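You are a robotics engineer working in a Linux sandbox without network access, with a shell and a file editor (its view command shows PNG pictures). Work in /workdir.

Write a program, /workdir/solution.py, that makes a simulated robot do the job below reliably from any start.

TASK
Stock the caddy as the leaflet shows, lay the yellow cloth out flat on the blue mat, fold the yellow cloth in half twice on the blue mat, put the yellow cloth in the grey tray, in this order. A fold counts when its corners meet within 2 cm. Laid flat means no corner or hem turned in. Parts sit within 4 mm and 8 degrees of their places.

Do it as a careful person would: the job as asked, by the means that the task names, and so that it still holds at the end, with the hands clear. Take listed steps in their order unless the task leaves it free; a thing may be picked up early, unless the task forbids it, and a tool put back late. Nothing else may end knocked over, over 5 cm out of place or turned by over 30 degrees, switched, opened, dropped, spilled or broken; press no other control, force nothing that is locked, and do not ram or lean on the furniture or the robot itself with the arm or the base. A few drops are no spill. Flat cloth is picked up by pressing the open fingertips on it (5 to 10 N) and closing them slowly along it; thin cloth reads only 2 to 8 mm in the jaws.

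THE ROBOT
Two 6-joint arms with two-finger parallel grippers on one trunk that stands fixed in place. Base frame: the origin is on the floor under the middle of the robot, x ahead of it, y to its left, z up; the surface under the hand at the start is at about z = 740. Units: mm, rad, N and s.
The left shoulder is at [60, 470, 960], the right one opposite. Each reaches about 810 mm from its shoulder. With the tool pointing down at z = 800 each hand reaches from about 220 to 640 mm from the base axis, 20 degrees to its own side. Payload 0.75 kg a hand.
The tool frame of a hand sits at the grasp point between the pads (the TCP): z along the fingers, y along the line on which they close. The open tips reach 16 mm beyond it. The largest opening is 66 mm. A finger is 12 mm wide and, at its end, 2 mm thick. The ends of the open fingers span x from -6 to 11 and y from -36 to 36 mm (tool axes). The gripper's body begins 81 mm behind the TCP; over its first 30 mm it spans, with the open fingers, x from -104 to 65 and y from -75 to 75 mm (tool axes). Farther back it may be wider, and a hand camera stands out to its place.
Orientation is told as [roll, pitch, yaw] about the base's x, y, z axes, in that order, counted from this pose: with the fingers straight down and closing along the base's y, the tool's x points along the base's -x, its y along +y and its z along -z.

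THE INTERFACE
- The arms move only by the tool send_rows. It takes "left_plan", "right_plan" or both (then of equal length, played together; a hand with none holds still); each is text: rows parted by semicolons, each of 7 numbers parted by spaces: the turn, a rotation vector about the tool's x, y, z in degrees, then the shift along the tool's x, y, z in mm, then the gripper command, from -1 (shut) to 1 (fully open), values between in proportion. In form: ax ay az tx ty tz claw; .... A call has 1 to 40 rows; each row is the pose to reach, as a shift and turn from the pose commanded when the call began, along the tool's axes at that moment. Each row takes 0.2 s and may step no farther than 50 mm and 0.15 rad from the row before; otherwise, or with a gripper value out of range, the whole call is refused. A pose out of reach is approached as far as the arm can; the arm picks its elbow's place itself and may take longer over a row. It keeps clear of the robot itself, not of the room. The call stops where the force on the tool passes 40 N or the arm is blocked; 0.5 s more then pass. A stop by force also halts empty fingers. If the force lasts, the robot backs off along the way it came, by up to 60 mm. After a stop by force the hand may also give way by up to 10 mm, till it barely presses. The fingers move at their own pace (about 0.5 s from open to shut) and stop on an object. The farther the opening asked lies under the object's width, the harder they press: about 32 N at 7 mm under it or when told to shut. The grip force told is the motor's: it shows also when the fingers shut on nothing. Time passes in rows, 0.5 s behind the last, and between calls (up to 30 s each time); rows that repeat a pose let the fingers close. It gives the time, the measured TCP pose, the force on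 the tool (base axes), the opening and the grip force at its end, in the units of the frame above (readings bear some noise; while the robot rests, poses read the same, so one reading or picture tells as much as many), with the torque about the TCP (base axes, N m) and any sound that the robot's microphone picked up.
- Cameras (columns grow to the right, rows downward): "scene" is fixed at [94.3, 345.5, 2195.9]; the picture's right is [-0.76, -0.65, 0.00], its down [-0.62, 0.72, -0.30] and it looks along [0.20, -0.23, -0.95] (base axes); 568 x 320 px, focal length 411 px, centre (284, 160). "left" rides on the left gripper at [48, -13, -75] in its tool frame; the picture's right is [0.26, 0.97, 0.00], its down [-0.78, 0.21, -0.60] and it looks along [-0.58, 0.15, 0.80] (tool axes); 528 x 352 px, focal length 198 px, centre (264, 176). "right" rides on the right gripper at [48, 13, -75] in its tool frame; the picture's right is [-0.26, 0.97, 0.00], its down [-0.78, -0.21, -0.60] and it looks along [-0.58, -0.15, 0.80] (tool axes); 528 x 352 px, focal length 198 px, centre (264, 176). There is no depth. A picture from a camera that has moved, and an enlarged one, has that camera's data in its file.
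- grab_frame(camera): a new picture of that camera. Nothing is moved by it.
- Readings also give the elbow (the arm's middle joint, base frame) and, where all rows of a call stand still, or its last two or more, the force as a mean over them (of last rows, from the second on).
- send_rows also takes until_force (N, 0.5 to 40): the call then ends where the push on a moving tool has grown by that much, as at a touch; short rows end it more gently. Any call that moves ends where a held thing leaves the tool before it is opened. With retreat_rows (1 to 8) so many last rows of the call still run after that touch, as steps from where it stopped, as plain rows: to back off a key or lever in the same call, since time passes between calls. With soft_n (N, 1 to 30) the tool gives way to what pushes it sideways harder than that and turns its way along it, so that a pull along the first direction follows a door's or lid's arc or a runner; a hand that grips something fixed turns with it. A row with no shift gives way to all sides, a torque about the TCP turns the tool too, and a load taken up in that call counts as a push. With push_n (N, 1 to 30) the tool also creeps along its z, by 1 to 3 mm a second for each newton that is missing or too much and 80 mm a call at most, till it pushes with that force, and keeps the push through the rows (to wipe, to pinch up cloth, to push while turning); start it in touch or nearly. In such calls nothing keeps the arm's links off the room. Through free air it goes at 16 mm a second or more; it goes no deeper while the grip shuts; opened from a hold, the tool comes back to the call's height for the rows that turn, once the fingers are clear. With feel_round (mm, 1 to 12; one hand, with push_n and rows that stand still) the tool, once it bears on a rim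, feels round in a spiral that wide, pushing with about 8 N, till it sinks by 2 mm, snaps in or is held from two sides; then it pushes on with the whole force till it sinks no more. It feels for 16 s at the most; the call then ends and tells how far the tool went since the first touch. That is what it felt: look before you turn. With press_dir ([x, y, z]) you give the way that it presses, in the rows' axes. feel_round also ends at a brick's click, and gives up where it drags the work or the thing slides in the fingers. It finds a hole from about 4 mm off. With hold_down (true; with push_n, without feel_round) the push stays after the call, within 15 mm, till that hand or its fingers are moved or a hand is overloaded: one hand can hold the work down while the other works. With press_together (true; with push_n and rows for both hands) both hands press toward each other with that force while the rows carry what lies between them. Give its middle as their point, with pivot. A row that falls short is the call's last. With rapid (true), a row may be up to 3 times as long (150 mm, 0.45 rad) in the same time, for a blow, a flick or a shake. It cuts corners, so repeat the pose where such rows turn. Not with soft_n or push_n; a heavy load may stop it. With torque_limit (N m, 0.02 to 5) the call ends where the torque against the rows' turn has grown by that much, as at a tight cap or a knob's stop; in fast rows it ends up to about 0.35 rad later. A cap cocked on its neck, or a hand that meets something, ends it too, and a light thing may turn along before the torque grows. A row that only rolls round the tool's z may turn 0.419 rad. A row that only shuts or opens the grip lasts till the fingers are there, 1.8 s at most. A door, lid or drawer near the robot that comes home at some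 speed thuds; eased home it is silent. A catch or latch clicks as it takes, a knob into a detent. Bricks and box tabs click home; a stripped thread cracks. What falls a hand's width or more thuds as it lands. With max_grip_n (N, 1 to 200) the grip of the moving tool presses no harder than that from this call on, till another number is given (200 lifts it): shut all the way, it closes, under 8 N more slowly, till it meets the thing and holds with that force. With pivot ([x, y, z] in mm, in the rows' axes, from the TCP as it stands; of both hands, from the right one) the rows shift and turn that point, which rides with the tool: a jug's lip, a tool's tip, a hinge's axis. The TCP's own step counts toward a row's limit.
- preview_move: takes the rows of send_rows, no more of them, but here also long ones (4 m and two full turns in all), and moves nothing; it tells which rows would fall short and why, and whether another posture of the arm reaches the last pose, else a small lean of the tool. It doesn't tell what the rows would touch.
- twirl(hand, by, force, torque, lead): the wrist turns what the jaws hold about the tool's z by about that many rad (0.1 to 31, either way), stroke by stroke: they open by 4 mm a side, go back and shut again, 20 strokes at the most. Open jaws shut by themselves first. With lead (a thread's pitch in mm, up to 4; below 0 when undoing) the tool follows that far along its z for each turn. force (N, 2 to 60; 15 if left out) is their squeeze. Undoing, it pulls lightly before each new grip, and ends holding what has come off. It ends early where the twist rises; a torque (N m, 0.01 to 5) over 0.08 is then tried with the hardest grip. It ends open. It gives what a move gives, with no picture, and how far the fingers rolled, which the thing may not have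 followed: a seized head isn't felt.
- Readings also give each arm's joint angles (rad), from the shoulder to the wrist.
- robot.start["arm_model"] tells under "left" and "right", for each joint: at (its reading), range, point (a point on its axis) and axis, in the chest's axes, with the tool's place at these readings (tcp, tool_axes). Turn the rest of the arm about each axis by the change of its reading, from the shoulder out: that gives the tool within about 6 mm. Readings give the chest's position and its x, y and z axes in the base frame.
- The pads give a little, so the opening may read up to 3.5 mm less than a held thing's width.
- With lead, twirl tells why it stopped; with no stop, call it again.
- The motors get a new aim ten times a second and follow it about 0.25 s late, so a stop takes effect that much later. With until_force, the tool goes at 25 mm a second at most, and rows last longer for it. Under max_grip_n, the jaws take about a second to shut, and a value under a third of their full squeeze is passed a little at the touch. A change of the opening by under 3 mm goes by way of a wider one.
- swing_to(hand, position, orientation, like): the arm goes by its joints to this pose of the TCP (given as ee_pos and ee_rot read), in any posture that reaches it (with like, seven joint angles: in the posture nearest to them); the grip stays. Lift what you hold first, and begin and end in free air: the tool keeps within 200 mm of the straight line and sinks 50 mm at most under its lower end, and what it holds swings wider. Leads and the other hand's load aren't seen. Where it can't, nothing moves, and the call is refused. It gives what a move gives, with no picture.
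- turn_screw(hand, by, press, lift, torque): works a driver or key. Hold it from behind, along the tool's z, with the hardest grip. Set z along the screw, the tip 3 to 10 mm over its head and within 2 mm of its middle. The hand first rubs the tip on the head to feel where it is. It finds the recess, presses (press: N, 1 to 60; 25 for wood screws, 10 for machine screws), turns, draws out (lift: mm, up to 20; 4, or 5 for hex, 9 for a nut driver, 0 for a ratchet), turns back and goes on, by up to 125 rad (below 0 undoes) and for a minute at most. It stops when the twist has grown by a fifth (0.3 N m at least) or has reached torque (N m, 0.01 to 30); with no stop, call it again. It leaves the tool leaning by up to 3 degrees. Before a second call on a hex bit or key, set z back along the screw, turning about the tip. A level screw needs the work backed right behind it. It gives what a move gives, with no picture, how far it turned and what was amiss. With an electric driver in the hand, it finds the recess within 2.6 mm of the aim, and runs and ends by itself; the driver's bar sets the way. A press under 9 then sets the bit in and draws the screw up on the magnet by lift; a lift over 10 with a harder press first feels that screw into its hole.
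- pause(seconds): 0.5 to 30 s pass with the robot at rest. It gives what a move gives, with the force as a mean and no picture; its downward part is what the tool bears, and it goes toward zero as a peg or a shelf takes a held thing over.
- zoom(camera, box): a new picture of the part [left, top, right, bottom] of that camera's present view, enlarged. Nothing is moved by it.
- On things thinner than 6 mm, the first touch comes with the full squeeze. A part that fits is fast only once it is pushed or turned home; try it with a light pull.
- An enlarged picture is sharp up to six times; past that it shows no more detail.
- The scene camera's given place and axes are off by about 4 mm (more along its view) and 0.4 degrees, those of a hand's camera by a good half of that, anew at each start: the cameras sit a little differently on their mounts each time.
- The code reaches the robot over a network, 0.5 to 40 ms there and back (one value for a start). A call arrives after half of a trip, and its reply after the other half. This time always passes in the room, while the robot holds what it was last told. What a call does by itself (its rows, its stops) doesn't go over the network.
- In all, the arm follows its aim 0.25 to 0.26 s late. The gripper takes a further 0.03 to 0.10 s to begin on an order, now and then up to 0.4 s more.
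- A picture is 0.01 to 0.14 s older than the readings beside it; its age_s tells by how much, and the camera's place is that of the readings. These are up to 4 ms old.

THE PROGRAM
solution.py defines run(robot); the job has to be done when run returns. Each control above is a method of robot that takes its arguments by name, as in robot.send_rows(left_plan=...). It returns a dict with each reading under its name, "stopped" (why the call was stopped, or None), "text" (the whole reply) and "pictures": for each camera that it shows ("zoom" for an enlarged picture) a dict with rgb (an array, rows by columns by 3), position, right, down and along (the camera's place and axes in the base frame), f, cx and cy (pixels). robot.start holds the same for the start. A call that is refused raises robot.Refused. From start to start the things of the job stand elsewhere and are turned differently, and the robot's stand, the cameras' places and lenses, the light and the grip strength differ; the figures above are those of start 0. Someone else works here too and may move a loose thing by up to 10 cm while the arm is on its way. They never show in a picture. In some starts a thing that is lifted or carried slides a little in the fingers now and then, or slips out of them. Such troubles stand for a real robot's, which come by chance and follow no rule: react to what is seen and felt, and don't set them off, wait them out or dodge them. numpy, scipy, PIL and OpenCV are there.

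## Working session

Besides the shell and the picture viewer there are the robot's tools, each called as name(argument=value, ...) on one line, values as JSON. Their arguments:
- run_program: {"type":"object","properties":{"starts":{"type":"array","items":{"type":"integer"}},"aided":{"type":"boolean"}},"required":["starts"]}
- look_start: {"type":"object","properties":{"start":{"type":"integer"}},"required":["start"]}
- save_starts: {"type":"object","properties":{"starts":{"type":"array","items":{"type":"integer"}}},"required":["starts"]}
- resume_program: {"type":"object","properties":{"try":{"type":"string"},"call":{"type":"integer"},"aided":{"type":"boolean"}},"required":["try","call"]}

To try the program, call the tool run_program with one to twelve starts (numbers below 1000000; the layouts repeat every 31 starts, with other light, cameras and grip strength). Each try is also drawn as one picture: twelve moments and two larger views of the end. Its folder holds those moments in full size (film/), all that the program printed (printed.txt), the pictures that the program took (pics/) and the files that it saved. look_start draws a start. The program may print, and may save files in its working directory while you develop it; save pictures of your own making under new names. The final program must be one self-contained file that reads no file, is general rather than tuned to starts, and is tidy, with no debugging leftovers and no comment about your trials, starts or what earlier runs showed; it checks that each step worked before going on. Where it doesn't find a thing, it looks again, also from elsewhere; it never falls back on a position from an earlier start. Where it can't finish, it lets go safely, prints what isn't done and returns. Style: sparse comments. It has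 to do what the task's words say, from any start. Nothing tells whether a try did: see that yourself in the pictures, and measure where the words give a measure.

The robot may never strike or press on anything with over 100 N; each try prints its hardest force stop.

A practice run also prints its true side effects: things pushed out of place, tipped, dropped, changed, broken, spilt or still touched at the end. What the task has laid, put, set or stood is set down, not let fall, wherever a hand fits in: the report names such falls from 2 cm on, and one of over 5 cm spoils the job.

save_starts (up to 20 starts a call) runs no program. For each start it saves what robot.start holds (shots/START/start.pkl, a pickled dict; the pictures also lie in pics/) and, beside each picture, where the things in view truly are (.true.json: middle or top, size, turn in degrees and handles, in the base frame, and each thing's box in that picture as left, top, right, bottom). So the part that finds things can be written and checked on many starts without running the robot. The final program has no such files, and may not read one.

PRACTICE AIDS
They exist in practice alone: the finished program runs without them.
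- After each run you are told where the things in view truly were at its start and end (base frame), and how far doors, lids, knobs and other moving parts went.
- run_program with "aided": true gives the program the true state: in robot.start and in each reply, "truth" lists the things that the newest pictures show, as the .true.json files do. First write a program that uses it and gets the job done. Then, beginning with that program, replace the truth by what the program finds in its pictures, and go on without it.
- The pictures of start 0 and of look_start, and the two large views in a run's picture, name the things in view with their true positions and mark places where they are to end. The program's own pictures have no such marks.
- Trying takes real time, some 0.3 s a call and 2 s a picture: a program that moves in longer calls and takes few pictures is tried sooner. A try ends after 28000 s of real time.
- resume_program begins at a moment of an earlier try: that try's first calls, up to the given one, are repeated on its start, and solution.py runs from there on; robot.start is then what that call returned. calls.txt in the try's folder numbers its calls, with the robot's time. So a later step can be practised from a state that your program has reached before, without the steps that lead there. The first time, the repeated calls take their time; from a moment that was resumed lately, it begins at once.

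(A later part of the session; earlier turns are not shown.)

```bash
cd /workdir && cat src/cloth.py
```

```text
# ---------------------------------------------------------------- the cloth

SIDE = 280.
PRESS = 13.
SLIGHT_TURNS = [(angle, 60 * abs(angle)) for angle in np.arange(-.3, .31, .1)]
DIAGONALS = np.array([[1., 1.], [-1., 1.], [-1., -1.], [1., -1.]])


def turned(points, angle):
    return np.asarray(points, float) @ rot(0, 0, angle)[:2, :2].T


def polygon(corners):
    return np.linspace(corners, np.roll(corners, 1, 0), 6, endpoint=False).reshape(-1, 2)


def plan_view(view, middle, half):
    """The bench points of a millimetre grid and their colour classes, 0 where they are hidden."""
    steps, world = np.arange(-half, half), view.world
    xy = np.stack(np.meshgrid(steps, steps), -1) + np.round(middle)
    classes = view.read(view.classes, view.project(np.dstack([xy, np.full(xy.shape[:2], MAT_TOP + 3)])))
    for thing in [world.caddy] + world.parts:
        shade = shadow(view.pose()[:3, 3], apply(thing.pose, thing.hull(3)))
        cv2.fillConvexPoly(classes, cv2.convexHull(np.int32(shade - xy[0, 0])), 0)
    return xy, classes


def shadow(eye, X):
    return eye[:2] + (X - eye)[:, :2] * (eye[2] - TABLE) / np.maximum(eye[2] - X[:, 2:], 5)


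class Shape:
    """The cloth's outline on the bench, anticlockwise, a point each millimetre."""

    def __init__(self, views, middle, half):
        classes = 0
        for view in views:
            xy, shown = plan_view(view, middle, half)
            classes = np.where(classes, classes, shown)
        self.rgb = views[0].read(views[0].rgb, views[0].project(np.dstack([xy, 0 * shown + MAT_TOP + 3])))  # DEV
        mask = np.uint8((classes == YELLOW) & (xy[..., 0] > PLINTH[0] - 40))
        mask = cv2.morphologyEx(mask, cv2.MORPH_CLOSE, np.ones((3, 3), np.uint8))
        contours = cv2.findContours(mask, cv2.RETR_EXTERNAL, cv2.CHAIN_APPROX_NONE)[0]
        contour = max(contours, key=cv2.contourArea, default=None)
        self.origin, self.area = xy[0, 0], 0 if contour is None else cv2.contourArea(contour)
        self.found = self.area > 5000
        if not self.found:
            return
        self.mask = cv2.fillPoly(0 * mask, [contour], 1)
        u, v = contour[::-1, 0].T
        unseen = cv2.dilate(np.pad(np.uint8(classes == 0)[1:-1, 1:-1], 1, constant_values=1), np.ones((7, 7), np.uint8))
        self.hidden = xy[v, u][unseen[v, u] > 0]
        points = np.mean([np.roll(np.c_[u, v], k, 0) for k in range(-2, 3)], 0) + self.origin
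        run = np.r_[0, np.cumsum(norm(np.diff(points, axis=0)))]
        self.points = np.array([np.interp(np.arange(run[-1]), run, c) for c in points.T]).T
        middle, _, angle = cv2.minAreaRect(np.float32(self.points))
        self.middle, self.angle = np.array(middle), wrap(np.radians(angle), np.pi / 2)
        self.ends = (self.points @ turned(DIAGONALS, self.angle).T).argmax(0)
        self.quad = self.points[self.ends]
        self.sides = norm(np.roll(self.quad, -1, 0) - self.quad)

    def point(self, i):
        return self.points[np.asarray(i) % len(self.points)]

    def corner(self, k):
        """Where the two sides that meet at this end of the outline cross, and the way inward from there."""
        lines = [cv2.fitLine(np.float32(self.point(self.ends[k] + s * np.arange(22, 85))), cv2.DIST_L1, 0, .01, .01).ravel()
                 for s in (1, -1)]
        normals = np.array([perp(line[:2]) for line in lines])
        xy = np.linalg.lstsq(normals, [n @ line[2:] for n, line in zip(normals, lines)], rcond=None)[0]
        return xy, unit(sum(unit(line[2:] - xy) for line in lines))

    def covers(self, xy):
        u, v = np.moveaxis(np.clip(np.int32(xy - self.origin), 0, len(self.mask) - 1), -1, 0)
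        return self.mask[v, u] > 0

    def inward(self, i):
        return perp(unit(self.point(i + 22) - self.point(i - 22)))

    def angles(self, span):
        """The inner angle at each point in degrees, between the points that far before and after it."""
        after, before = (np.roll(self.points, k, 0) - self.points for k in (-span, span))
        return np.degrees(heading(before.T) - heading(after.T)) % 360

    def vertices(self):
        angles = (self.angles(12) + self.angles(25)) / 2
        least = np.min([np.roll(angles, k) for k in range(-15, 16)], 0)
        return np.flatnonzero((angles == least) & (angles < 145))

    def grip(self, i, extra=0.):
        """Squeezed along its diagonal, cloth shears instead of rising, so a square corner is taken along a hem."""
        angle, inward = self.angles(25)[i], self.inward(i)
        xy = self.point(i) + (np.interp(angle, [45, 80, 105, 130], [17, 13, 13, 15]) + extra) * inward
        opening = min(OPEN, np.interp(angle, [100, 130], [30, 56]) + 2 * extra)
        if 70 < angle < 115:
            return Grip(self, xy, [turned(inward, a) for a in (-.8, .8)], opening)
        return Grip(self, xy, [inward], opening, 1.2)

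    def is_flat(self):
        return (self.area > (.97 * SIDE) ** 2 and self.sides.min() > .94 * SIDE
                and self.angles(14)[self.ends].max() < 116)

    def hem_likeness(self, i, j):
        """How much the outline from i on to j looks like one whole hem between two corners."""
        chord = self.point(j) - self.point(i)
        between = self.point(np.arange(i, j if j > i else j + len(self.points))) - self.point(i)
        bulge = (between @ -perp(unit(chord))).max()
        short = SIDE - 8 - norm(chord)
        angles = self.angles(25)[[i, j]]
        corners = .3 + .7 * np.exp(-((angles - 90) / np.where(angles > 90, 22, 45)) ** 2)
        return np.exp(-(short / (45 if short > 0 else 18)) ** 2 - (bulge / 30) ** 2) * corners.prod()


class Grip:
    """Where and how wide the fingertips take the cloth; they close across one of `ways`, give or take `slack`."""

    def __init__(self, shape, xy, ways, opening, slack=.45):
        self.shape, self.xy, self.ways, self.opening, self.slack = shape, xy, ways, opening, slack


def attitude(T, turn=0.):
    """The tool's yaw and its lean as a level rotation vector, after a further turn about the upright."""
    lean = unit(np.cross(-UP, T[:3, 2])) * np.arccos(np.clip(-T[2, 2], -1, 1))
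    return np.array([heading(rot(-lean) @ T[:3, 1]) - np.pi / 2 + turn, *turned(lean[:2], turn)])


def posed(fingertips, angles):
    return drawn_back(pose(fingertips, rot(*angles[1:], 0) @ rot(0, 0, angles[0]) @ DOWN), TIP)


def above(plan, height):
    return {arm: [drawn_back(T, height)] for arm, (_, T) in plan.items()}


class Handler(Worker):
    """Pinches, carries and lays cloth."""

    def __init__(self, body, world):
        super().__init__(body, world)
        self.arms = [body.left, body.right]

    def travel_both(self, poses, **options):
        for arm in poses:
            arm.trim *= .5
        ways = {arm: self.way_to(arm, T) for arm, T in poses.items()}
        return self.body.follow(ways, **{'speed': 230., **options})

    def out_of_sight(self, arm, area):
        """A pose in which the arm hides little of these bench points from the scene camera."""
        eye = np.array(self.body.robot.start['pictures']['scene']['position'])

        def cost(T):
            hidden = cKDTree(shadow(eye, np.vstack(arm.shape(T, OPEN)))).query(area)[0] < 45
            return hidden.sum() + norm(T[:3, 3] - arm.goal[:3, 3]) / 200

        places = [arm.shoulder[:2] + distance * toward(np.sign(arm.shoulder[1]) * turn)
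                  for turn in np.arange(0, 1.3, .3) for distance in (270, 400, 520)]
        return min((arm.pointing(at(xy, HIGH - 40)) for xy in places if -760 < xy[1] < 850), key=cost)

    def see(self, middle=None, half=290):
        """The cloth's shape, from the scene camera and, where that does not show it, from the hands."""
        world, middle = self.world, self.world.mat.xy if middle is None else middle
        area = middle + np.mgrid[-1:1:11j, -1:1:11j].reshape(2, -1).T * (half - 90)
        self.travel_both({arm: self.out_of_sight(arm, area) for arm in self.arms})
        for wider in (0, 110, 330):
            views = [world.zoom('scene', at(middle, TABLE) + ring(12) * (half + wider))]
            shape = Shape(views, middle, half + wider)
            if shape.found and norm(shape.points - middle).max() < half + wider - 6:
                break
        for arm in self.arms[::-1]:
            if not shape.found or len(shape.hidden) > 3:
                out = (shape.hidden.mean(0) if shape.found else middle) - arm.shoulder[:2]
                p = at(arm.shoulder[:2] + unit(out) * np.clip(norm(out) - 20, 260, 490), HIGH + 20)
                back = arm.goal
                self.travel(arm, arm.pointing(p, lean=-.2), opening=OPEN)
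                views.append(world.look(arm.side))
                shape = Shape(views, middle, half + wider)
                self.travel(arm, back)
        show(self, shape)  # DEV
        if not shape.found:
            raise Failed('the yellow cloth was not found')
        return shape

    @staticmethod
    def apart(poses, gap):
        a, b = (np.vstack(arm.shape(T, gap, 1)) for arm, T in poses.items())
        return cKDTree(a).query(b, distance_upper_bound=60)[0].min()

    def touching(self, xy, yaw, lean):
        return drawn_back(leaning(at(xy, self.world.ground(xy) + 6 * abs(np.sin(lean))), yaw, lean), TIP)

    def pinch_options(self, arm, grip):
        """Poses with both fingertips on the bench that close across the grip, cheapest first."""
        options, bearing = [], arm.bearing(grip.xy)
        offs, leans = np.arange(-grip.slack, grip.slack + .01, .15), np.arange(-.8, .81, .1)
        for way, side, off, lean in itertools.product(grip.ways, (0, np.pi), offs, leans):
            spin = wrap(heading(way) + side + off - bearing)
            T = self.touching(grip.xy, bearing + spin, lean)
            if abs(spin) < 2.3 and arm.reaches(T) and arm.joints(T)[4] > .4 and self.room(arm, T, grip.opening) > 5:
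                options.append((T, 4 * abs(off) + 14 * off ** 2 + abs(spin) + 3 * abs(lean) + 10 * lean ** 2))
        return sorted(options, key=lambda o: o[1])

    def plan_pinch(self, grips):
        """The cheapest way to take the grips, as {arm: (grip, pose)}, with the hands clear of each other."""
        if len(grips) == 1:
            choices = [(cost, {arm: (grips[0], T)}) for arm in self.arms for T, cost in self.pinch_options(arm, grips[0])[:1]]
            return min(choices, key=lambda c: c[0], default=(0, None))[1]
        best, plan = np.inf, None
        for pair in (grips, grips[::-1]):
            chord = unit(pair[0].xy - pair[1].xy)
            options = [self.pinch_options(arm, grip) for arm, grip in zip(self.arms, pair)] if chord[1] > -.3 else [[]]
            if not all(options):
                continue
            left, right = ([cKDTree(np.vstack(arm.shape(T, grip.opening, 1))) for T, _ in own]
                           for arm, grip, own in zip(self.arms, pair, options))
            costs = np.add.outer(*([cost for _, cost in own] for own in options))
            for i, j in zip(*np.unravel_index(costs.argsort(None)[:6000], costs.shape)):
                if costs[i, j] < best and not left[i].count_neighbors(right[j], 26):
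                    best, plan = costs[i, j], {arm: (grip, own[k][0]) for arm, grip, own, k in zip(self.arms, pair, options, (i, j))}
        if plan: note('plan', best, [(a.side, g.xy.round().tolist(), int(np.degrees(wrap(heading(T[:, 1]) - heading(perp(g.ways[0])), np.pi))), int(np.degrees(np.arccos(-T[2, 2] * .99999))), int(g.opening)) for a, (g, T) in plan.items()])  # DEV
        return plan

    def unmoved(self, arm, grip):
        """Whether the hand's camera shows the cloth where the scene camera did."""
        xy, classes = plan_view(self.world.look(arm.side), grip.xy, 70)
        wrong = np.uint8(np.where(grip.shape.covers(xy), classes & GROUND > 0, classes == YELLOW))
        note('unmoved', cv2.distanceTransform(wrong, cv2.DIST_L2, 3).max())
        return cv2.distanceTransform(np.pad(wrong, 1), cv2.DIST_L2, 3).max() < 8

    def nip(self, plan, others):
        """Press the open fingertips on the cloth and close them slowly, leaving the other hand its share of cloth."""
        body, opening = self.body, max(grip.opening for grip, _ in plan.values())
        body.follow(above(plan, 28), speed=80, opening=opening)
        body.correct(*plan)
        body.follow(above(plan, 2), speed=60)
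        body.press(dict.fromkeys(plan, 0 * UP), [(PRESS / 2, opening), (PRESS - 1, opening)])
        for arm in plan: note('press', arm.side, tips(arm.tool) - tips(plan[arm][1]), arm.force[2], opening)  # DEV
        middle, slides = np.mean([tips(arm.goal) for arm in others], 0), {}
        for arm in plan:
            chord = unit(at(middle - tips(arm.goal), 0))
            slides[arm] = chord * (opening / 2 * abs(chord @ arm.goal[:3, 1]) + 2)
            arm.goal = shifted(arm.goal, (arm.tool[2, 3] - arm.goal[2, 3]) * UP)
        if not body.press(slides, np.linspace((PRESS - 1, opening), (PRESS, 0), 9)):
            note('STOPPED', body.reply['stopped'])
            body.jaws(plan, 0, 3, sink=.5)
        note('nipped', [arm.gap for arm in plan], [(tips(arm.tool) - tips(plan[arm][1])).round().tolist() for arm in plan])

    def pinch(self, plan, checked=True):
        """Take the cloth at the planned grips and lift it a little. True if every hand caught it."""
        self.travel_both({arm: way[0] for arm, way in above(plan, 55).items()}, opening=OPEN)
        if checked and not all(self.unmoved(arm, grip) for arm, (grip, _) in plan.items()):
            return False
        self.nip(plan, plan)
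        down = {arm: [shifted(arm.goal, 4 * UP)] for arm in plan}
        if self.holding(plan):
            self.body.follow({arm: [shifted(arm.goal, 20 * UP)] for arm in plan}, speed=80)
            if self.holding(plan):
                return True
        note('MISSED', [arm.gap for arm in plan])
        self.body.follow(down, speed=80)
        self.release(plan)
        return False

    @staticmethod
    def holding(arms):
        return all(arm.grips and arm.gap < 20 for arm in arms)

    def release(self, arms):
        self.body.jaws(arms, 40, 3, sink=-1.)
        self.body.follow({arm: [drawn_back(arm.goal, 50)] for arm in arms}, speed=110)

    def steer(self, paths, wanted):
        """Poses along the fingertips' paths, as near to the wanted attitudes as reach and room allow."""
        def strain(arm, off):
            T = posed(paths[arm][k], wanted[arm][k] + off)
            q, others = arm.joints(T), {**poses, arm: T}
            excess = [(norm(drawn_back(T, WRIST)[:3, 3] - arm.shoulder) - REACH + 8) / 2, 20 * (.5 - q[4]),
                      20 * (q[4] - 1.9), 20 * (abs(q[3]) - 1.3), 20 * (abs(q[5]) - 2.8), (22 - self.room(arm, T, 20)) / 3,
                      (MAT_TOP + 16 - np.vstack(arm.shape(T, 20, 0)[2:])[:, 2].min()) / 3,
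                      (30 - self.apart(others, 20)) / 4 if len(paths) > 1 else 0]
            return np.square(np.maximum(excess, 0)).sum() + 4 * norm(off) ** 2 + 8 * norm(off - before[arm]) ** 2

        offs, ways = {}, {arm: [] for arm in paths}
        for arm in paths:
            offs[arm] = wrap(attitude(arm.goal) - wanted[arm][0])
        for k in range(len(next(iter(paths.values())))):
            before = dict(offs)
            poses = {arm: posed(paths[arm][k], wanted[arm][k] + offs[arm]) for arm in paths}
            for step, arm in itertools.product((.24, .16, .1, .06, .03), paths):
                offs[arm] = min(offs[arm] + step * np.r_[np.zeros((1, 3)), np.eye(3), -np.eye(3)],
                                key=lambda off: strain(arm, off))
                poses[arm] = posed(paths[arm][k], wanted[arm][k] + offs[arm])
            for arm in paths:
                ways[arm].append(arm.within_reach(poses[arm]))
        note('steer room', [int(min(self.room(a, T, 20) for T in w)) for a, w in ways.items()], 'apart', min(self.apart(dict(zip(ways, Ts)), 20) for Ts in zip(*ways.values())) if len(ways) > 1 else '', 'short', [int(max(norm(tips(T) - p) for T, p in zip(w, paths[a]))) for a, w in ways.items()], 'end', [np.degrees(a).astype(int).tolist() for a in offs.values()])
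        return ways

    def lead(self, paths, turn=0., upright=True, wanted=None, **options):
        """Lead the fingertips through these points, turning by `turn` in all. False if the cloth got away."""
        wanted = wanted or {arm: [attitude(arm.goal, turn * (k + 1) / len(path)) * [1, not upright, not upright]
                                  for k in range(len(path))] for arm, path in paths.items()}
        done = self.body.follow(self.steer(paths, wanted), **options)
        if not done: note('STOPPED', self.body.reply['stopped'], self.body.reply['text'][:150])  # DEV
        return done and self.holding(paths)

    def hoist(self, goals, turn, upright=True):
        """Raise the cloth, and turn it as it goes, till the fingertips are at their goals."""
        now = {arm: tips(arm.goal) for arm in goals}
        begin, end = np.mean(list(now.values()), 0), np.mean(list(goals.values()), 0)
        shares = np.arange(1, 8) / 7
        return self.lead({arm: [begin + (end - begin) * [t ** 2, t ** 2, min(1, 1.25 * t)]
                                + rot(0, 0, turn * t ** 1.5) @ (p - begin) for t in shares]
                          for arm, p in now.items()}, turn, upright, speed=200, rest=1)

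    def stretch(self, most):
        """Part the hands until the cloth between them is taut; how far apart they then are."""
        left, right = (tips(arm.goal) for arm in self.arms)
        middle, along, span, lags = (left + right) / 2, unit(left - right), norm(left - right), []
        while span < most and self.holding(self.arms):
            span = min(span + 14, most)
            self.lead({arm: [middle + s * along * span / 2] for arm, s in zip(self.arms, (1, -1))}, speed=60)
            lags.append(span - norm(np.subtract(*(tips(arm.tool) for arm in self.arms))))
            if lags[-1] > min(*lags, 2) + 9:
                break
        note('stretch', span, np.array(lags))
        return norm(np.subtract(*(tips(arm.tool) for arm in self.arms))) - 5

    def lay(self, ends, way, length, drag, floor=MAT_TOP):
        """Trail the hanging cloth along `way`, sinking till the fingertips lie at their ends."""
        track = [(-length - drag, length + 12), (-length + 25, length - 35), (-.6 * length, .63 * length),
                 (-.45 * length, .46 * length), (-.3 * length, .3 * length), (-.12 * length, .1 * length), (0, 8)]
        return self.lead({arm: [at(end + s * way, floor + z) for s, z in track] for arm, end in ends.items()}, speed=140)

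    def put_down(self, arms):
        """Bring whatever the hands still hold down to the mat, and let go."""
        high = [arm for arm in arms if tips(arm.goal)[2] > MAT_TOP + 30]
        holders = [arm for arm in high if arm.grips]
        if high: note('PUT DOWN', [(a.side, a.gap) for a in high])  # DEV
        for arm in high:
            if not arm.grips:
                self.release([arm])
                self.travel(arm, arm.pointing(at(arm.shoulder[:2] + [300, 0], HIGH)))
        if holders:
            middle = np.mean([tips(arm.goal) for arm in holders], 0)
            track = [at(self.world.mat.xy + [-60, -30], middle[2]), at(self.world.mat.xy + [70, -50], MAT_TOP + 25)]
            self.lead({arm: [p + tips(arm.goal) - middle for p in np.linspace(*track, 4)] for arm in holders})
        shut = [arm for arm in arms if arm.opening == 0]
        if shut:
            self.release(shut)


class Spreader(Handler):
    def __init__(self, body, world):
        super().__init__(body, world)
        self.centre, self.angle = self.site(polygon(DIAGONALS * SIDE / 2), SLIGHT_TURNS,
                                            lambda _: [[(130, 130 * s), (-130, 130 * s)] for s in (1, -1)])
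        self.held, self.misses = [], 0

    def site(self, rim, angles, wrists, strict=1.):
        """The middle and turn for cloth with this rim: on the mat, clear of caddy and tray, these wrists in reach."""
        world, steps, choices = self.world, np.arange(-150, 151, 6), []
        middles = np.stack(np.meshgrid(steps, steps), -1).reshape(-1, 1, 2) + world.mat.xy
        for angle, cost in angles:
            xy = middles + turned(rim, angle)
            cost = (cost + 3 * strict * np.maximum(world.mat.beyond(xy).max(1) + 18, 0)
                    + np.maximum(90 - world.caddy.beyond(xy).min(1), 0) ** 2 / 60
                    + np.maximum(35 - world.tray.beyond(xy).min(1), 0) ** 2 / 20 + norm(middles[:, 0] - [400, -30]) / 30)
            for arm, places in zip(self.arms, wrists(angle)):
                xy = middles + turned(places, angle)
                cost += (np.maximum(norm(xy - arm.shoulder[:2]) - 550, 0) ** 2 / 400
                         + np.maximum(PLINTH[0] + 70 - xy[..., 0], 0) ** 2 / 60
                         + np.maximum(70 - world.caddy.beyond(xy), 0) ** 2 / 100).sum(1)
            choices.append((cost.min(), middles[cost.argmin(), 0], angle))
        note('site', *min(choices, key=lambda c: c[0]))
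        return min(choices, key=lambda c: c[0])[1:]

    def trail(self, plan):
        """Lift the cloth by one point and lay it out on the mat behind that point."""
        (arm,), length = plan, 1.33 * SIDE
        way = unit([.45, -1]) if arm is self.body.right else unit([1, .25])
        end = self.centre + way * (length - 135 if arm is self.body.right else 185)
        turn = np.clip(wrap(heading(-way) - heading(sum(plan[arm][0].ways))), -1.5, 1.5)
        if self.hoist({arm: at(end - way * (length + 30), MAT_TOP + length + 30)}, turn):
            self.lay({arm: end}, way, length, 30)
        self.held = [end]

    def spread(self, plan, most, inward=None):
        """Lift the cloth by two points, draw it taut and lay it on the mat.

        Held by a hem, it must trail on its inward side, or that hem ends turned in."""
        chord = np.subtract(*(grip.xy for grip, _ in plan.values()))
        if inward is None:
            end, angle = self.site(polygon([(0, 200), (-200, 0), (0, -200)]), SLIGHT_TURNS,
                                   lambda _: [[(0, 185)], [(0, -185)]], .1)
            way = toward(angle)
        else:
            angle = self.angle
            way = toward(angle) * np.sign(perp(chord) @ inward)
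            end = self.centre + way * (SIDE / 2 - 14)
        along, longest = perp(toward(angle)), abs(end[0] - (PLINTH[0] + 15 if way[0] > 0 else self.world.mat.xy[0] + 200))
        if self.hoist(dict.fromkeys(plan, at(end - way * 220, MAT_TOP + SIDE + 60)), wrap(heading(along) - heading(chord))):
            span = self.stretch(most)
            length = np.interp(span, [150, 250, 370], [SIDE + 25, SIDE - 8, .75 * SIDE])
            ends = {arm: end + s * along * span / 2 for arm, s in zip(self.arms, (1, -1))}
            self.held = list(ends.values())
            if self.holding(plan):
                self.lay(ends, way, length, np.clip(longest - length, 0, 70))

    def pairs(self, shape, doubt):
        """Pairs of outline points worth lifting, the most promising first, and whether they look like a hem."""
        rated = []
        for i, j in itertools.permutations(shape.vertices(), 2):
            fresh = np.prod([.7 if any(norm(shape.point(k) - p) < 60 for p in self.held) else 1 for k in (i, j)])
            hem, span = shape.hem_likeness(i, j), norm(shape.point(i) - shape.point(j))
            if shape.area > .38 * SIDE ** 2 and not doubt:
                rated.append((hem * fresh, i, j, True))
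            if i < j and span > 150 and (doubt or shape.area < .72 * SIDE ** 2):
                rated.append((.12 * span / 400 * (fresh if len(self.held) > 1 else 1) ** .3, i, j, False))
        note('pairs', [(round(float(r[0]), 2), int(norm(shape.point(r[1]) - shape.point(r[2]))), r[3]) for r in sorted(rated, reverse=True)[:3]])
        return [r[1:] for r in sorted(rated, reverse=True)[:5]]

    def lies_well(self, shape):
        over = self.world.mat.beyond(shape.quad).max()
        note('lies', over, np.degrees(shape.angle - self.angle), shape.sides, shape.angles(14)[shape.ends], shape.middle - self.centre)
        return over < 8 and abs(shape.angle) < .4

    def flatten(self):
        best, stuck = 0, 0
        for _ in range(12):
            shape = self.see() if self.held else self.see(self.world.mat.xy + [100, -200], 380)
            if self.lies_well(shape) and shape.is_flat():
                return shape
            stuck = 0 if shape.area > 1.08 * best or shape.area > .75 * SIDE ** 2 else stuck + (not self.misses)
            best = max(best, shape.area) if stuck < 3 else 0
            extra, plan = min(5 * self.misses, 12), None
            for i, j, hem in self.pairs(shape, stuck == 2)[self.misses // 2:] if stuck < 3 else []:
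                plan = self.plan_pinch([shape.grip(i, extra), shape.grip(j, extra)])
                if plan:
                    break
            else:
                merit = norm(shape.points - shape.middle) - shape.angles(25)
                for i in np.roll(sorted(shape.vertices(), key=lambda k: -merit[k]), -(self.misses // 2)):
                    plan = plan or self.plan_pinch([shape.grip(i, extra + 3)])
            if not plan:
                raise Failed('the hands cannot get at the cloth')
            if not self.pinch(plan, checked=not self.misses):
                self.misses += 1
                continue
            self.misses = 0
            if len(plan) == 1:
                self.trail(plan)
            else:
                self.spread(plan, SIDE - 10 if hem and shape.area > .7 * SIDE ** 2 else 1.35 * SIDE,
                            perp(shape.point(j) - shape.point(i)) if hem else None)
            self.put_down(plan)
        raise Failed('the cloth could not be laid flat')
```

```bash
cd /workdir && cat src/fold.py src/logger.py src/exp12.py src/exp11.py
```

```text
# ---------------------------------------------------------------- folding

HALF = 141.


class Folder(Spreader):

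    def lying_corner(self, arm, guess, outward):
        """Where the hand's camera shows a corner of the cloth on the mat; None if it shows none."""
        xy, classes = plan_view(self.world.look(arm.side), guess, 65)
        cloth = cv2.morphologyEx(np.uint8(classes == YELLOW), cv2.MORPH_OPEN, np.ones((3, 3), np.uint8))
        edge = xy[cloth * cv2.dilate(np.uint8(classes & GROUND > 0), np.ones((7, 7), np.uint8)) > 0]
        if len(edge) < 100:
            return None
        corner = edge[(edge @ outward).argmax()]
        around = classes[abs(norm(xy - corner) - 10) < 2]
        return corner if (around & GROUND > 0).mean() > .52 and norm(corner - guess) < 55 else None

    def double(self, plan, middle, angle, length, flap, wings):
        """Let the cloth hang, trail its lower half away from the robot and lay the held half back on it.

        The held corners lie `flap` before the fingertips and `wings` beside them."""
        body, away, left = self.body, toward(angle), perp(toward(angle))
        chord = np.subtract(*(tips(arm.goal)[:2] for arm in plan))
        span, crease = norm(chord) - PAR.get('ease', 0), middle + HALF / 2 * away
        height, sides = length / 2 + PAR.get('slack', 14), dict(zip(plan, (left, -left)))

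        def through(*track, **options):
            return self.lead({arm: [at(crease + side * span / 2 - back * away, MAT_TOP + z) for back, z in track]
                              for arm, side in sides.items()}, upright=False, **options)

        lying = length - height
        if not (self.hoist(dict.fromkeys(plan, at(crease - (lying + 40) * away, MAT_TOP + length + 30)),
                           wrap(heading(left) - heading(chord)), False)
                and not state(self.world, plan, 'hang')  # DEV
                and through((lying + 40, length + 12), (lying - 15, length - 25), (lying - 79, length - 80),
                            (0, height), speed=120)):
            return False
        state(self.world, plan, 'apex')  # DEV
        body.correct(*plan, share=.6)
        if not through((.25 * height, .8 * height), (.45 * height, .6 * height), speed=100):
            return False
        state(self.world, plan, 'mid')  # DEV
        guesses = {arm: crease - HALF * away + side * (span / 2 + wings[arm]) for arm, side in sides.items()}
        for short, z in ((22, 38), (0, 8)):
            seen = {arm: self.lying_corner(arm, guesses[arm], side - away) for arm, side in sides.items()}
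            note('seen', list(seen.values()), 'guess', np.array(list(guesses.values())).round())
            misses = [seen[arm] - guesses[arm] for arm in plan if seen[arm] is not None] or [0]
            guesses = {arm: guesses[arm] + misses[0] if seen[arm] is None else seen[arm] for arm in plan}
            a, b = (guesses[arm] + (flap + short) * away - wings[arm] * side for arm, side in sides.items())
            spare = unit(a - b) * (norm(a - b) - np.clip(norm(a - b), span - 6, span + 4)) / 2
            if not self.lead({arm: [at(p, MAT_TOP + z)] for arm, p in zip(plan, (a - spare, b + spare))},
                             upright=False, speed=70, rest=1):
                return False
            state(self.world, plan, 'z%d' % z); note('aim', a - spare, b + spare)  # DEV
            body.correct(*plan, share=.6 * (z > 20))
        body.jaws(plan, PAR.get('open', 16), 3, sink=-1.)
        state(self.world, plan, 'open')  # DEV
        body.follow({arm: [drawn_back(arm.goal, 50)] for arm in plan}, speed=90)
        return True

    def first_fold(self, shape):
        def wrists(angle):
            end = -np.sign(angle)
            return [[(70, 130 * s), (-60, 130 * s), (-120 * s * end, 125 * end), (-120 * s * end, 125 * end)] for s in (1, -1)]

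        grips, deep, wing = [], PAR.get('deep1', 14), PAR.get('wing1', 10)
        for k, s in ((1, 1), (2, -1)):
            corner, inward = shape.corner(k)
            along, across = turned(inward, s * np.pi / 4), turned(inward, -s * np.pi / 4)
            grips.append(Grip(shape, corner + deep * along + wing * across, [along if PAR.get('t1') else across], PAR.get('o1', 24)))
        plan = self.plan_pinch(grips)
        if not plan or not self.pinch(plan):
            return False
        state(self.world, plan, 'up')  # DEV
        middle, angle = self.site(polygon(DIAGONALS * [HALF, SIDE] / 2), [(1.5, 0)], wrists)
        return self.double(plan, middle, angle, PAR['len1'], PAR['flap1'], dict.fromkeys(plan, PAR['side1']))

    def second_fold(self, shape):
        k = min(range(4), key=lambda k: (shape.quad[k] + shape.quad[k - 1])[0] + 9 * shape.sides[k - 1])
        ends = shape.quad[k - 1], shape.quad[k]
        left, inward = unit(ends[0] - ends[1]), unit(shape.middle - np.mean(ends, 0))
        plan, deep, wing, opening = {}, PAR.get('deep', 28), PAR.get('wing', 18), PAR.get('opening', 40)
        for arm, end, side in zip(self.arms, ends, (left, -left)):
            grip = Grip(shape, end + deep * inward - wing * side, -side, opening)
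            plan[arm] = grip, self.touching(grip.xy, heading(-side), PAR.get('lean', .5))
        note('plan2', [(a.reaches(T), int(self.room(a, T, opening)), g.xy.round().tolist()) for a, (g, T) in plan.items()], self.apart({a: T for a, (g, T) in plan.items()}, opening))
        if not self.pinch(plan):
            return False
        state(self.world, plan, 'up'); [self.world.look(a.side) for a in plan]  # DEV
        middle, angle = self.site(HALF, lambda a: [[(70, 152 * s), (-60, 152 * s)] for s in (1, -1)],
                                  lambda a: 15 * abs(a - heading(inward)))
        return self.double(plan, middle, angle, 270 - deep, deep - 8, dict.fromkeys(plan, wing + 2))

    def into_tray(self, shape, corner):
        arm, body, tray = self.body.right, self.body, self.world.tray
        inward, deep = unit(shape.middle - shape.quad[corner]), PAR.get('tdeep', 44)
        grip = Grip(shape, shape.quad[corner] + deep * inward, perp(inward) if PAR.get('along', 1) else inward, PAR.get('topen', 50))
        options = self.pinch_options(arm, grip)
        if not options or not self.pinch({arm: (grip, options[0][0])}):
            return False
        state(self.world, [arm], 'up'); self.world.look(arm.side)  # DEV
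        way = unit(max(turned(DIAGONALS, tray.yaw), key=lambda d: -d @ inward))
        length = 195 - deep
        end = tray.xy + way * (100 - deep)
        self.lead({arm: [at(grip.xy + .45 * length * inward, MAT_TOP + length + 45)]}, speed=100)
        state(self.world, [arm], 'hang'); self.world.look(arm.side)  # DEV
        if self.hoist({arm: at(end - way * (length + 20), TABLE + length + 50)}, wrap(heading(-way) - heading(inward))):
            self.lay({arm: end}, way, length, 20, TABLE + 6)
        state(self.world, [arm], 'laid'); self.world.look(arm.side)  # DEV
        self.release([arm])
        return True
import pickle as _pk, time as _tm, traceback as _tb
LOG = []
NOTES = []
def note(*a):
    NOTES.append('[%d] ' % len(LOG) + ' '.join(np.array2string(x, precision=2, suppress_small=True, max_line_width=200).replace('\n', '') if isinstance(x, np.ndarray) else '%.2f' % x if isinstance(x, float) else str(x) for x in a))
def keep(**k):
    LOG[-1].setdefault('extra', {}).update(k)
class Logged:
    def __init__(s, r):
        s._r = r; s.start = r.start; s.Refused = r.Refused
    def __getattr__(s, n):
        def f(**k):
            t = _tm.time()
            try:
                a = getattr(s._r, n)(**k)
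            except s.Refused as e:
                LOG.append(dict(call=n, args=k, reply={'refused': str(e)}, real=0)); raise
            LOG.append(dict(call=n, args=k, reply={x: y for x, y in a.items() if x != 'pictures'}, real=_tm.time() - t))
            return a
        return f
def logged(main):
    def run(robot):
        t = _tm.time()
        _pk.dump({k: v for k, v in robot.start.items() if k != 'pictures'}, open('start.pkl', 'wb'))
        try:
            main(Logged(robot))
        except Exception:
            note(_tb.format_exc()); print(_tb.format_exc().split('\n')[-2])
        note('real', _tm.time() - t, 'cpu', _tm.process_time())
        _pk.dump(LOG, open('log.pkl', 'wb')); open('notes.txt', 'w').write('\n'.join(NOTES) + '\n')
    return run
def snap(view, world, tag):
    im = np.clip(view.rgb, 0, 255).astype(np.uint8)
    im[view.classes == 0] = im[view.classes == 0] // 2 + np.uint8([70, 0, 70])
    for (x, y), g in zip(*world.debug): cv2.circle(im, (int(x * 16), int(y * 16)), 20, (0, 255, 0) if g else (255, 0, 0), -1, cv2.LINE_AA, 4)
    SNAPS.append((len(LOG), tag, im))
    if len(SNAPS) > 300: SNAPS.pop(0)
SNAPS = []
SHOWN = []
def show(k, s):
    im = np.clip(s.rgb, 0, 255).astype(np.uint8).copy()
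    c = [t for t in LOG[-1]['reply'].get('truth', []) if t['name'] == 'yellow cloth']
    if c:
        C = np.array(c[0]['own_corners']); m = [t for t in k.body.robot.start['truth'] if t['name'] == 'blue mat'] or [t for t in LOG[-1]['reply']['truth'] if t['name'] == 'blue mat']
        C[:, :2] += k.world.mat.xy - m[0]['top'][:2]; s.true = C
        note('cloth', C.astype(int), c[0]['lies_open'], c[0]['top_z'], 'area', s.area ** .5, norm(C - np.roll(C, 1, 0)).astype(int))
        for j, p in enumerate(C): cv2.circle(im, tuple(int(v) for v in p[:2] - s.origin), 5, [(255, 0, 0), (0, 255, 0), (255, 0, 255), (0, 255, 255)][j], 1)
    im = np.ascontiguousarray(im.transpose(1, 0, 2)[::-1, ::-1, ::-1])
    cv2.putText(im, str(len(LOG)), (40, 60), 0, .7, (255, 255, 255), 2)
    cv2.imwrite('top_%03d.png' % len(LOG), im)
def dump(w, name='world.pkl'):
    _pk.dump((w.x, w.P, [(t.base, t.stocked) for t in w.things], w.gains), open(name, 'wb'))
def resumed(robot, run):
    import json
    d = '/workdir/runs/' + run; now = robot.start
    robot.start = _pk.load(open(d + '/start.pkl', 'rb'))
    robot.start['pictures'] = {c: dict(json.load(open(f'{d}/pics/000_{c}.json')), rgb=cv2.imread(f'{d}/pics/000_{c}.png')) for c in ('scene', 'left', 'right')}
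    b = Body(robot); w = World(b)
    w.x[:], w.P, B, w.gains = _pk.load(open(d + '/world.pkl', 'rb'))
    for t, x in zip(w.things, B): t.base, t.stocked = x if isinstance(x, tuple) else (x, False)
    b.take(robot.pause(seconds=.5))
    for a in b.arms.values(): b.swing(a, a.tool)
    return b, w, 'left_ee_pos' in now
def closeup(w, a, r=55):
    w.zoom(a.side, tips(a.tool) + ring(8) * r)
    c = [t for t in LOG[-1]['reply'].get('truth', []) if t['name'] == 'yellow cloth']
    if c:
        m = [t for t in w.body.robot.start['truth'] if t['name'] == 'blue mat']
        C = np.array(c[0]['own_corners']) + at(w.mat.xy - m[0]['top'][:2], 0) - tips(a.tool)
        note('corner-tip', a.side, C[norm(C).argmin()].round())
def variant(first):
    import glob, os
    return sum(int(os.path.basename(d)[:3]) >= first for d in glob.glob('/workdir/runs/*') if os.path.exists(d + '/notes.txt'))
def corners(w):
    c = [t for t in LOG[-1]['reply'].get('truth', []) if t['name'] == 'yellow cloth']
    m = [t for t in w.body.robot.start['truth'] if t['name'] == 'blue mat']
    return np.array(c[0]['own_corners']) + at(w.mat.xy - m[0]['top'][:2], 0) if c else np.zeros((4, 3))
def state(w,arms,tag): note(tag,'tips',[tips(a.tool).round().astype(int).tolist() for a in arms],'C',corners(w).round().astype(int).tolist())
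PAR = {}
def rep(w,tag):
    C=corners(w);D=norm(C[:,None]-C)[np.triu_indices(4,1)];note('=====',tag,np.sort(D).round())
def over2(f,s):
    b,w=f.body,f.world
    k=min(range(4),key=lambda k:PAR['from']*(s.quad[k]+s.quad[k-1])[0]+9*s.sides[k-1])
    ks=[(k-1,k-2),(k,k-3)][::PAR['from']]
    e0=[s.corner(i)[0] for i,j in ks];e1=[s.corner(j)[0] for i,j in ks]
    way=unit(np.mean(e1,0)-np.mean(e0,0));L=norm(np.mean(e1,0)-np.mean(e0,0));left=perp(way)*PAR['from']
    deep=PAR['deep'];plan={};wings={};sides=dict(zip(f.arms,(left,-left)))
    for a,e,wing,fl in zip(f.arms,e0,(12,22),PAR['flip']):
        g=Grip(s,e+deep*way-wing*sides[a],[-sides[a]],30);wings[a]=wing
        plan[a]=g,f.touching(g.xy,heading(-sides[a]*fl),PAR['lean']*fl)
    note('plan2',[(a.reaches(T),int(f.room(a,T,30)),g.xy.round().tolist(),a.joints(T)[3:].round(1).tolist()) for a,(g,T) in plan.items()],f.apart({a:T for a,(g,T) in plan.items()},30))
    if not f.pinch(plan,False): return
    state(w,plan,'up')
    p0={a:tips(a.goal)[:2] for a in plan};p1={a:e-wings[a]*sides[a]-(PAR['flap']+15+PAR['drag'])*way for a,e in zip(f.arms,e1)}
    r=L/2-deep-15+PAR['high'];A0={a:attitude(a.goal) for a in plan}
    def want(a,t):
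        A=A0[a]+[PAR['roll']*t*-np.sign(perp(way)@sides[a]),0,0]
        R=rot(at(perp(way),0)*PAR['pitch']*t)@posed(0*UP,A)[:3,:3]
        return A+wrap(attitude(pose(R=R))-A)
    def go(track,**k):
        return f.lead({a:[at(p0[a]+(p1[a]-p0[a])*u,MAT_TOP+z) for u,z,t in track] for a in plan},wanted={a:[want(a,t) for u,z,t in track] for a in plan},**k)
    D=norm(p1[b.left]-p0[b.left]);uc=1-r/D
    go([(.1*uc,.3*r,.05),(.25*uc,.5*r,.15),(.45*uc,.7*r,.3),(.7*uc,.88*r,.45),(uc,r,.6)],speed=100);state(w,plan,'apex');[w.look(a.side) for a in plan]
    b.correct(*plan,share=.6)
    go([(1-.7*r/D,.88*r,.75),(1-.42*r/D,.68*r,.9),(1-.18*r/D,.42*r,1),(1,PAR['z'],1)],speed=80,rest=1);state(w,plan,'end');[w.look(a.side) for a in plan]
    b.jaws(plan,PAR['open'],3,sink=-1);state(w,plan,'open')
    b.follow({a:[shifted(drawn_back(a.goal,50),at(way*10,0))] for a in plan},speed=80);state(w,plan,'away');w.look('right')
BASE={'from':1,'deep':22,'lean':.4,'flip':(1,1),'flap':0,'drag':0,'high':10,'roll':0,'pitch':0,'z':12,'open':30}
VAR=[dict(pitch=.3,flip=(-1,-1),lean=.3),dict(roll=-np.pi,lean=.5,flap=10),dict(pitch=.7,drag=80,flap=5,z=18,flip=(-1,-1),lean=.3)]
@logged
def run(robot):
    PAR.update(BASE);PAR.update(VAR[variant(43)]);note(VAR[variant(43)])
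    b,w,alt=resumed(robot,'032_start45');f=Folder(b,w)
    s=f.see();over2(f,s);s=f.see();rep(w,'fold2')
@logged
def run(robot):
    b=Body(robot);w=World(b);k=Stocker(b,w)
    k.survey()
    for p in w.parts:
        note('=====',p.name,b.reply['time_s']);k.stock(p)
    k.park(b.left);k.calibrate(b.right);k.seek(w.tray);dump(w)
    note('===== flatten',b.reply['time_s'])
    f=Folder(b,w);f.flatten();note('===== flat',b.reply['time_s'])
```

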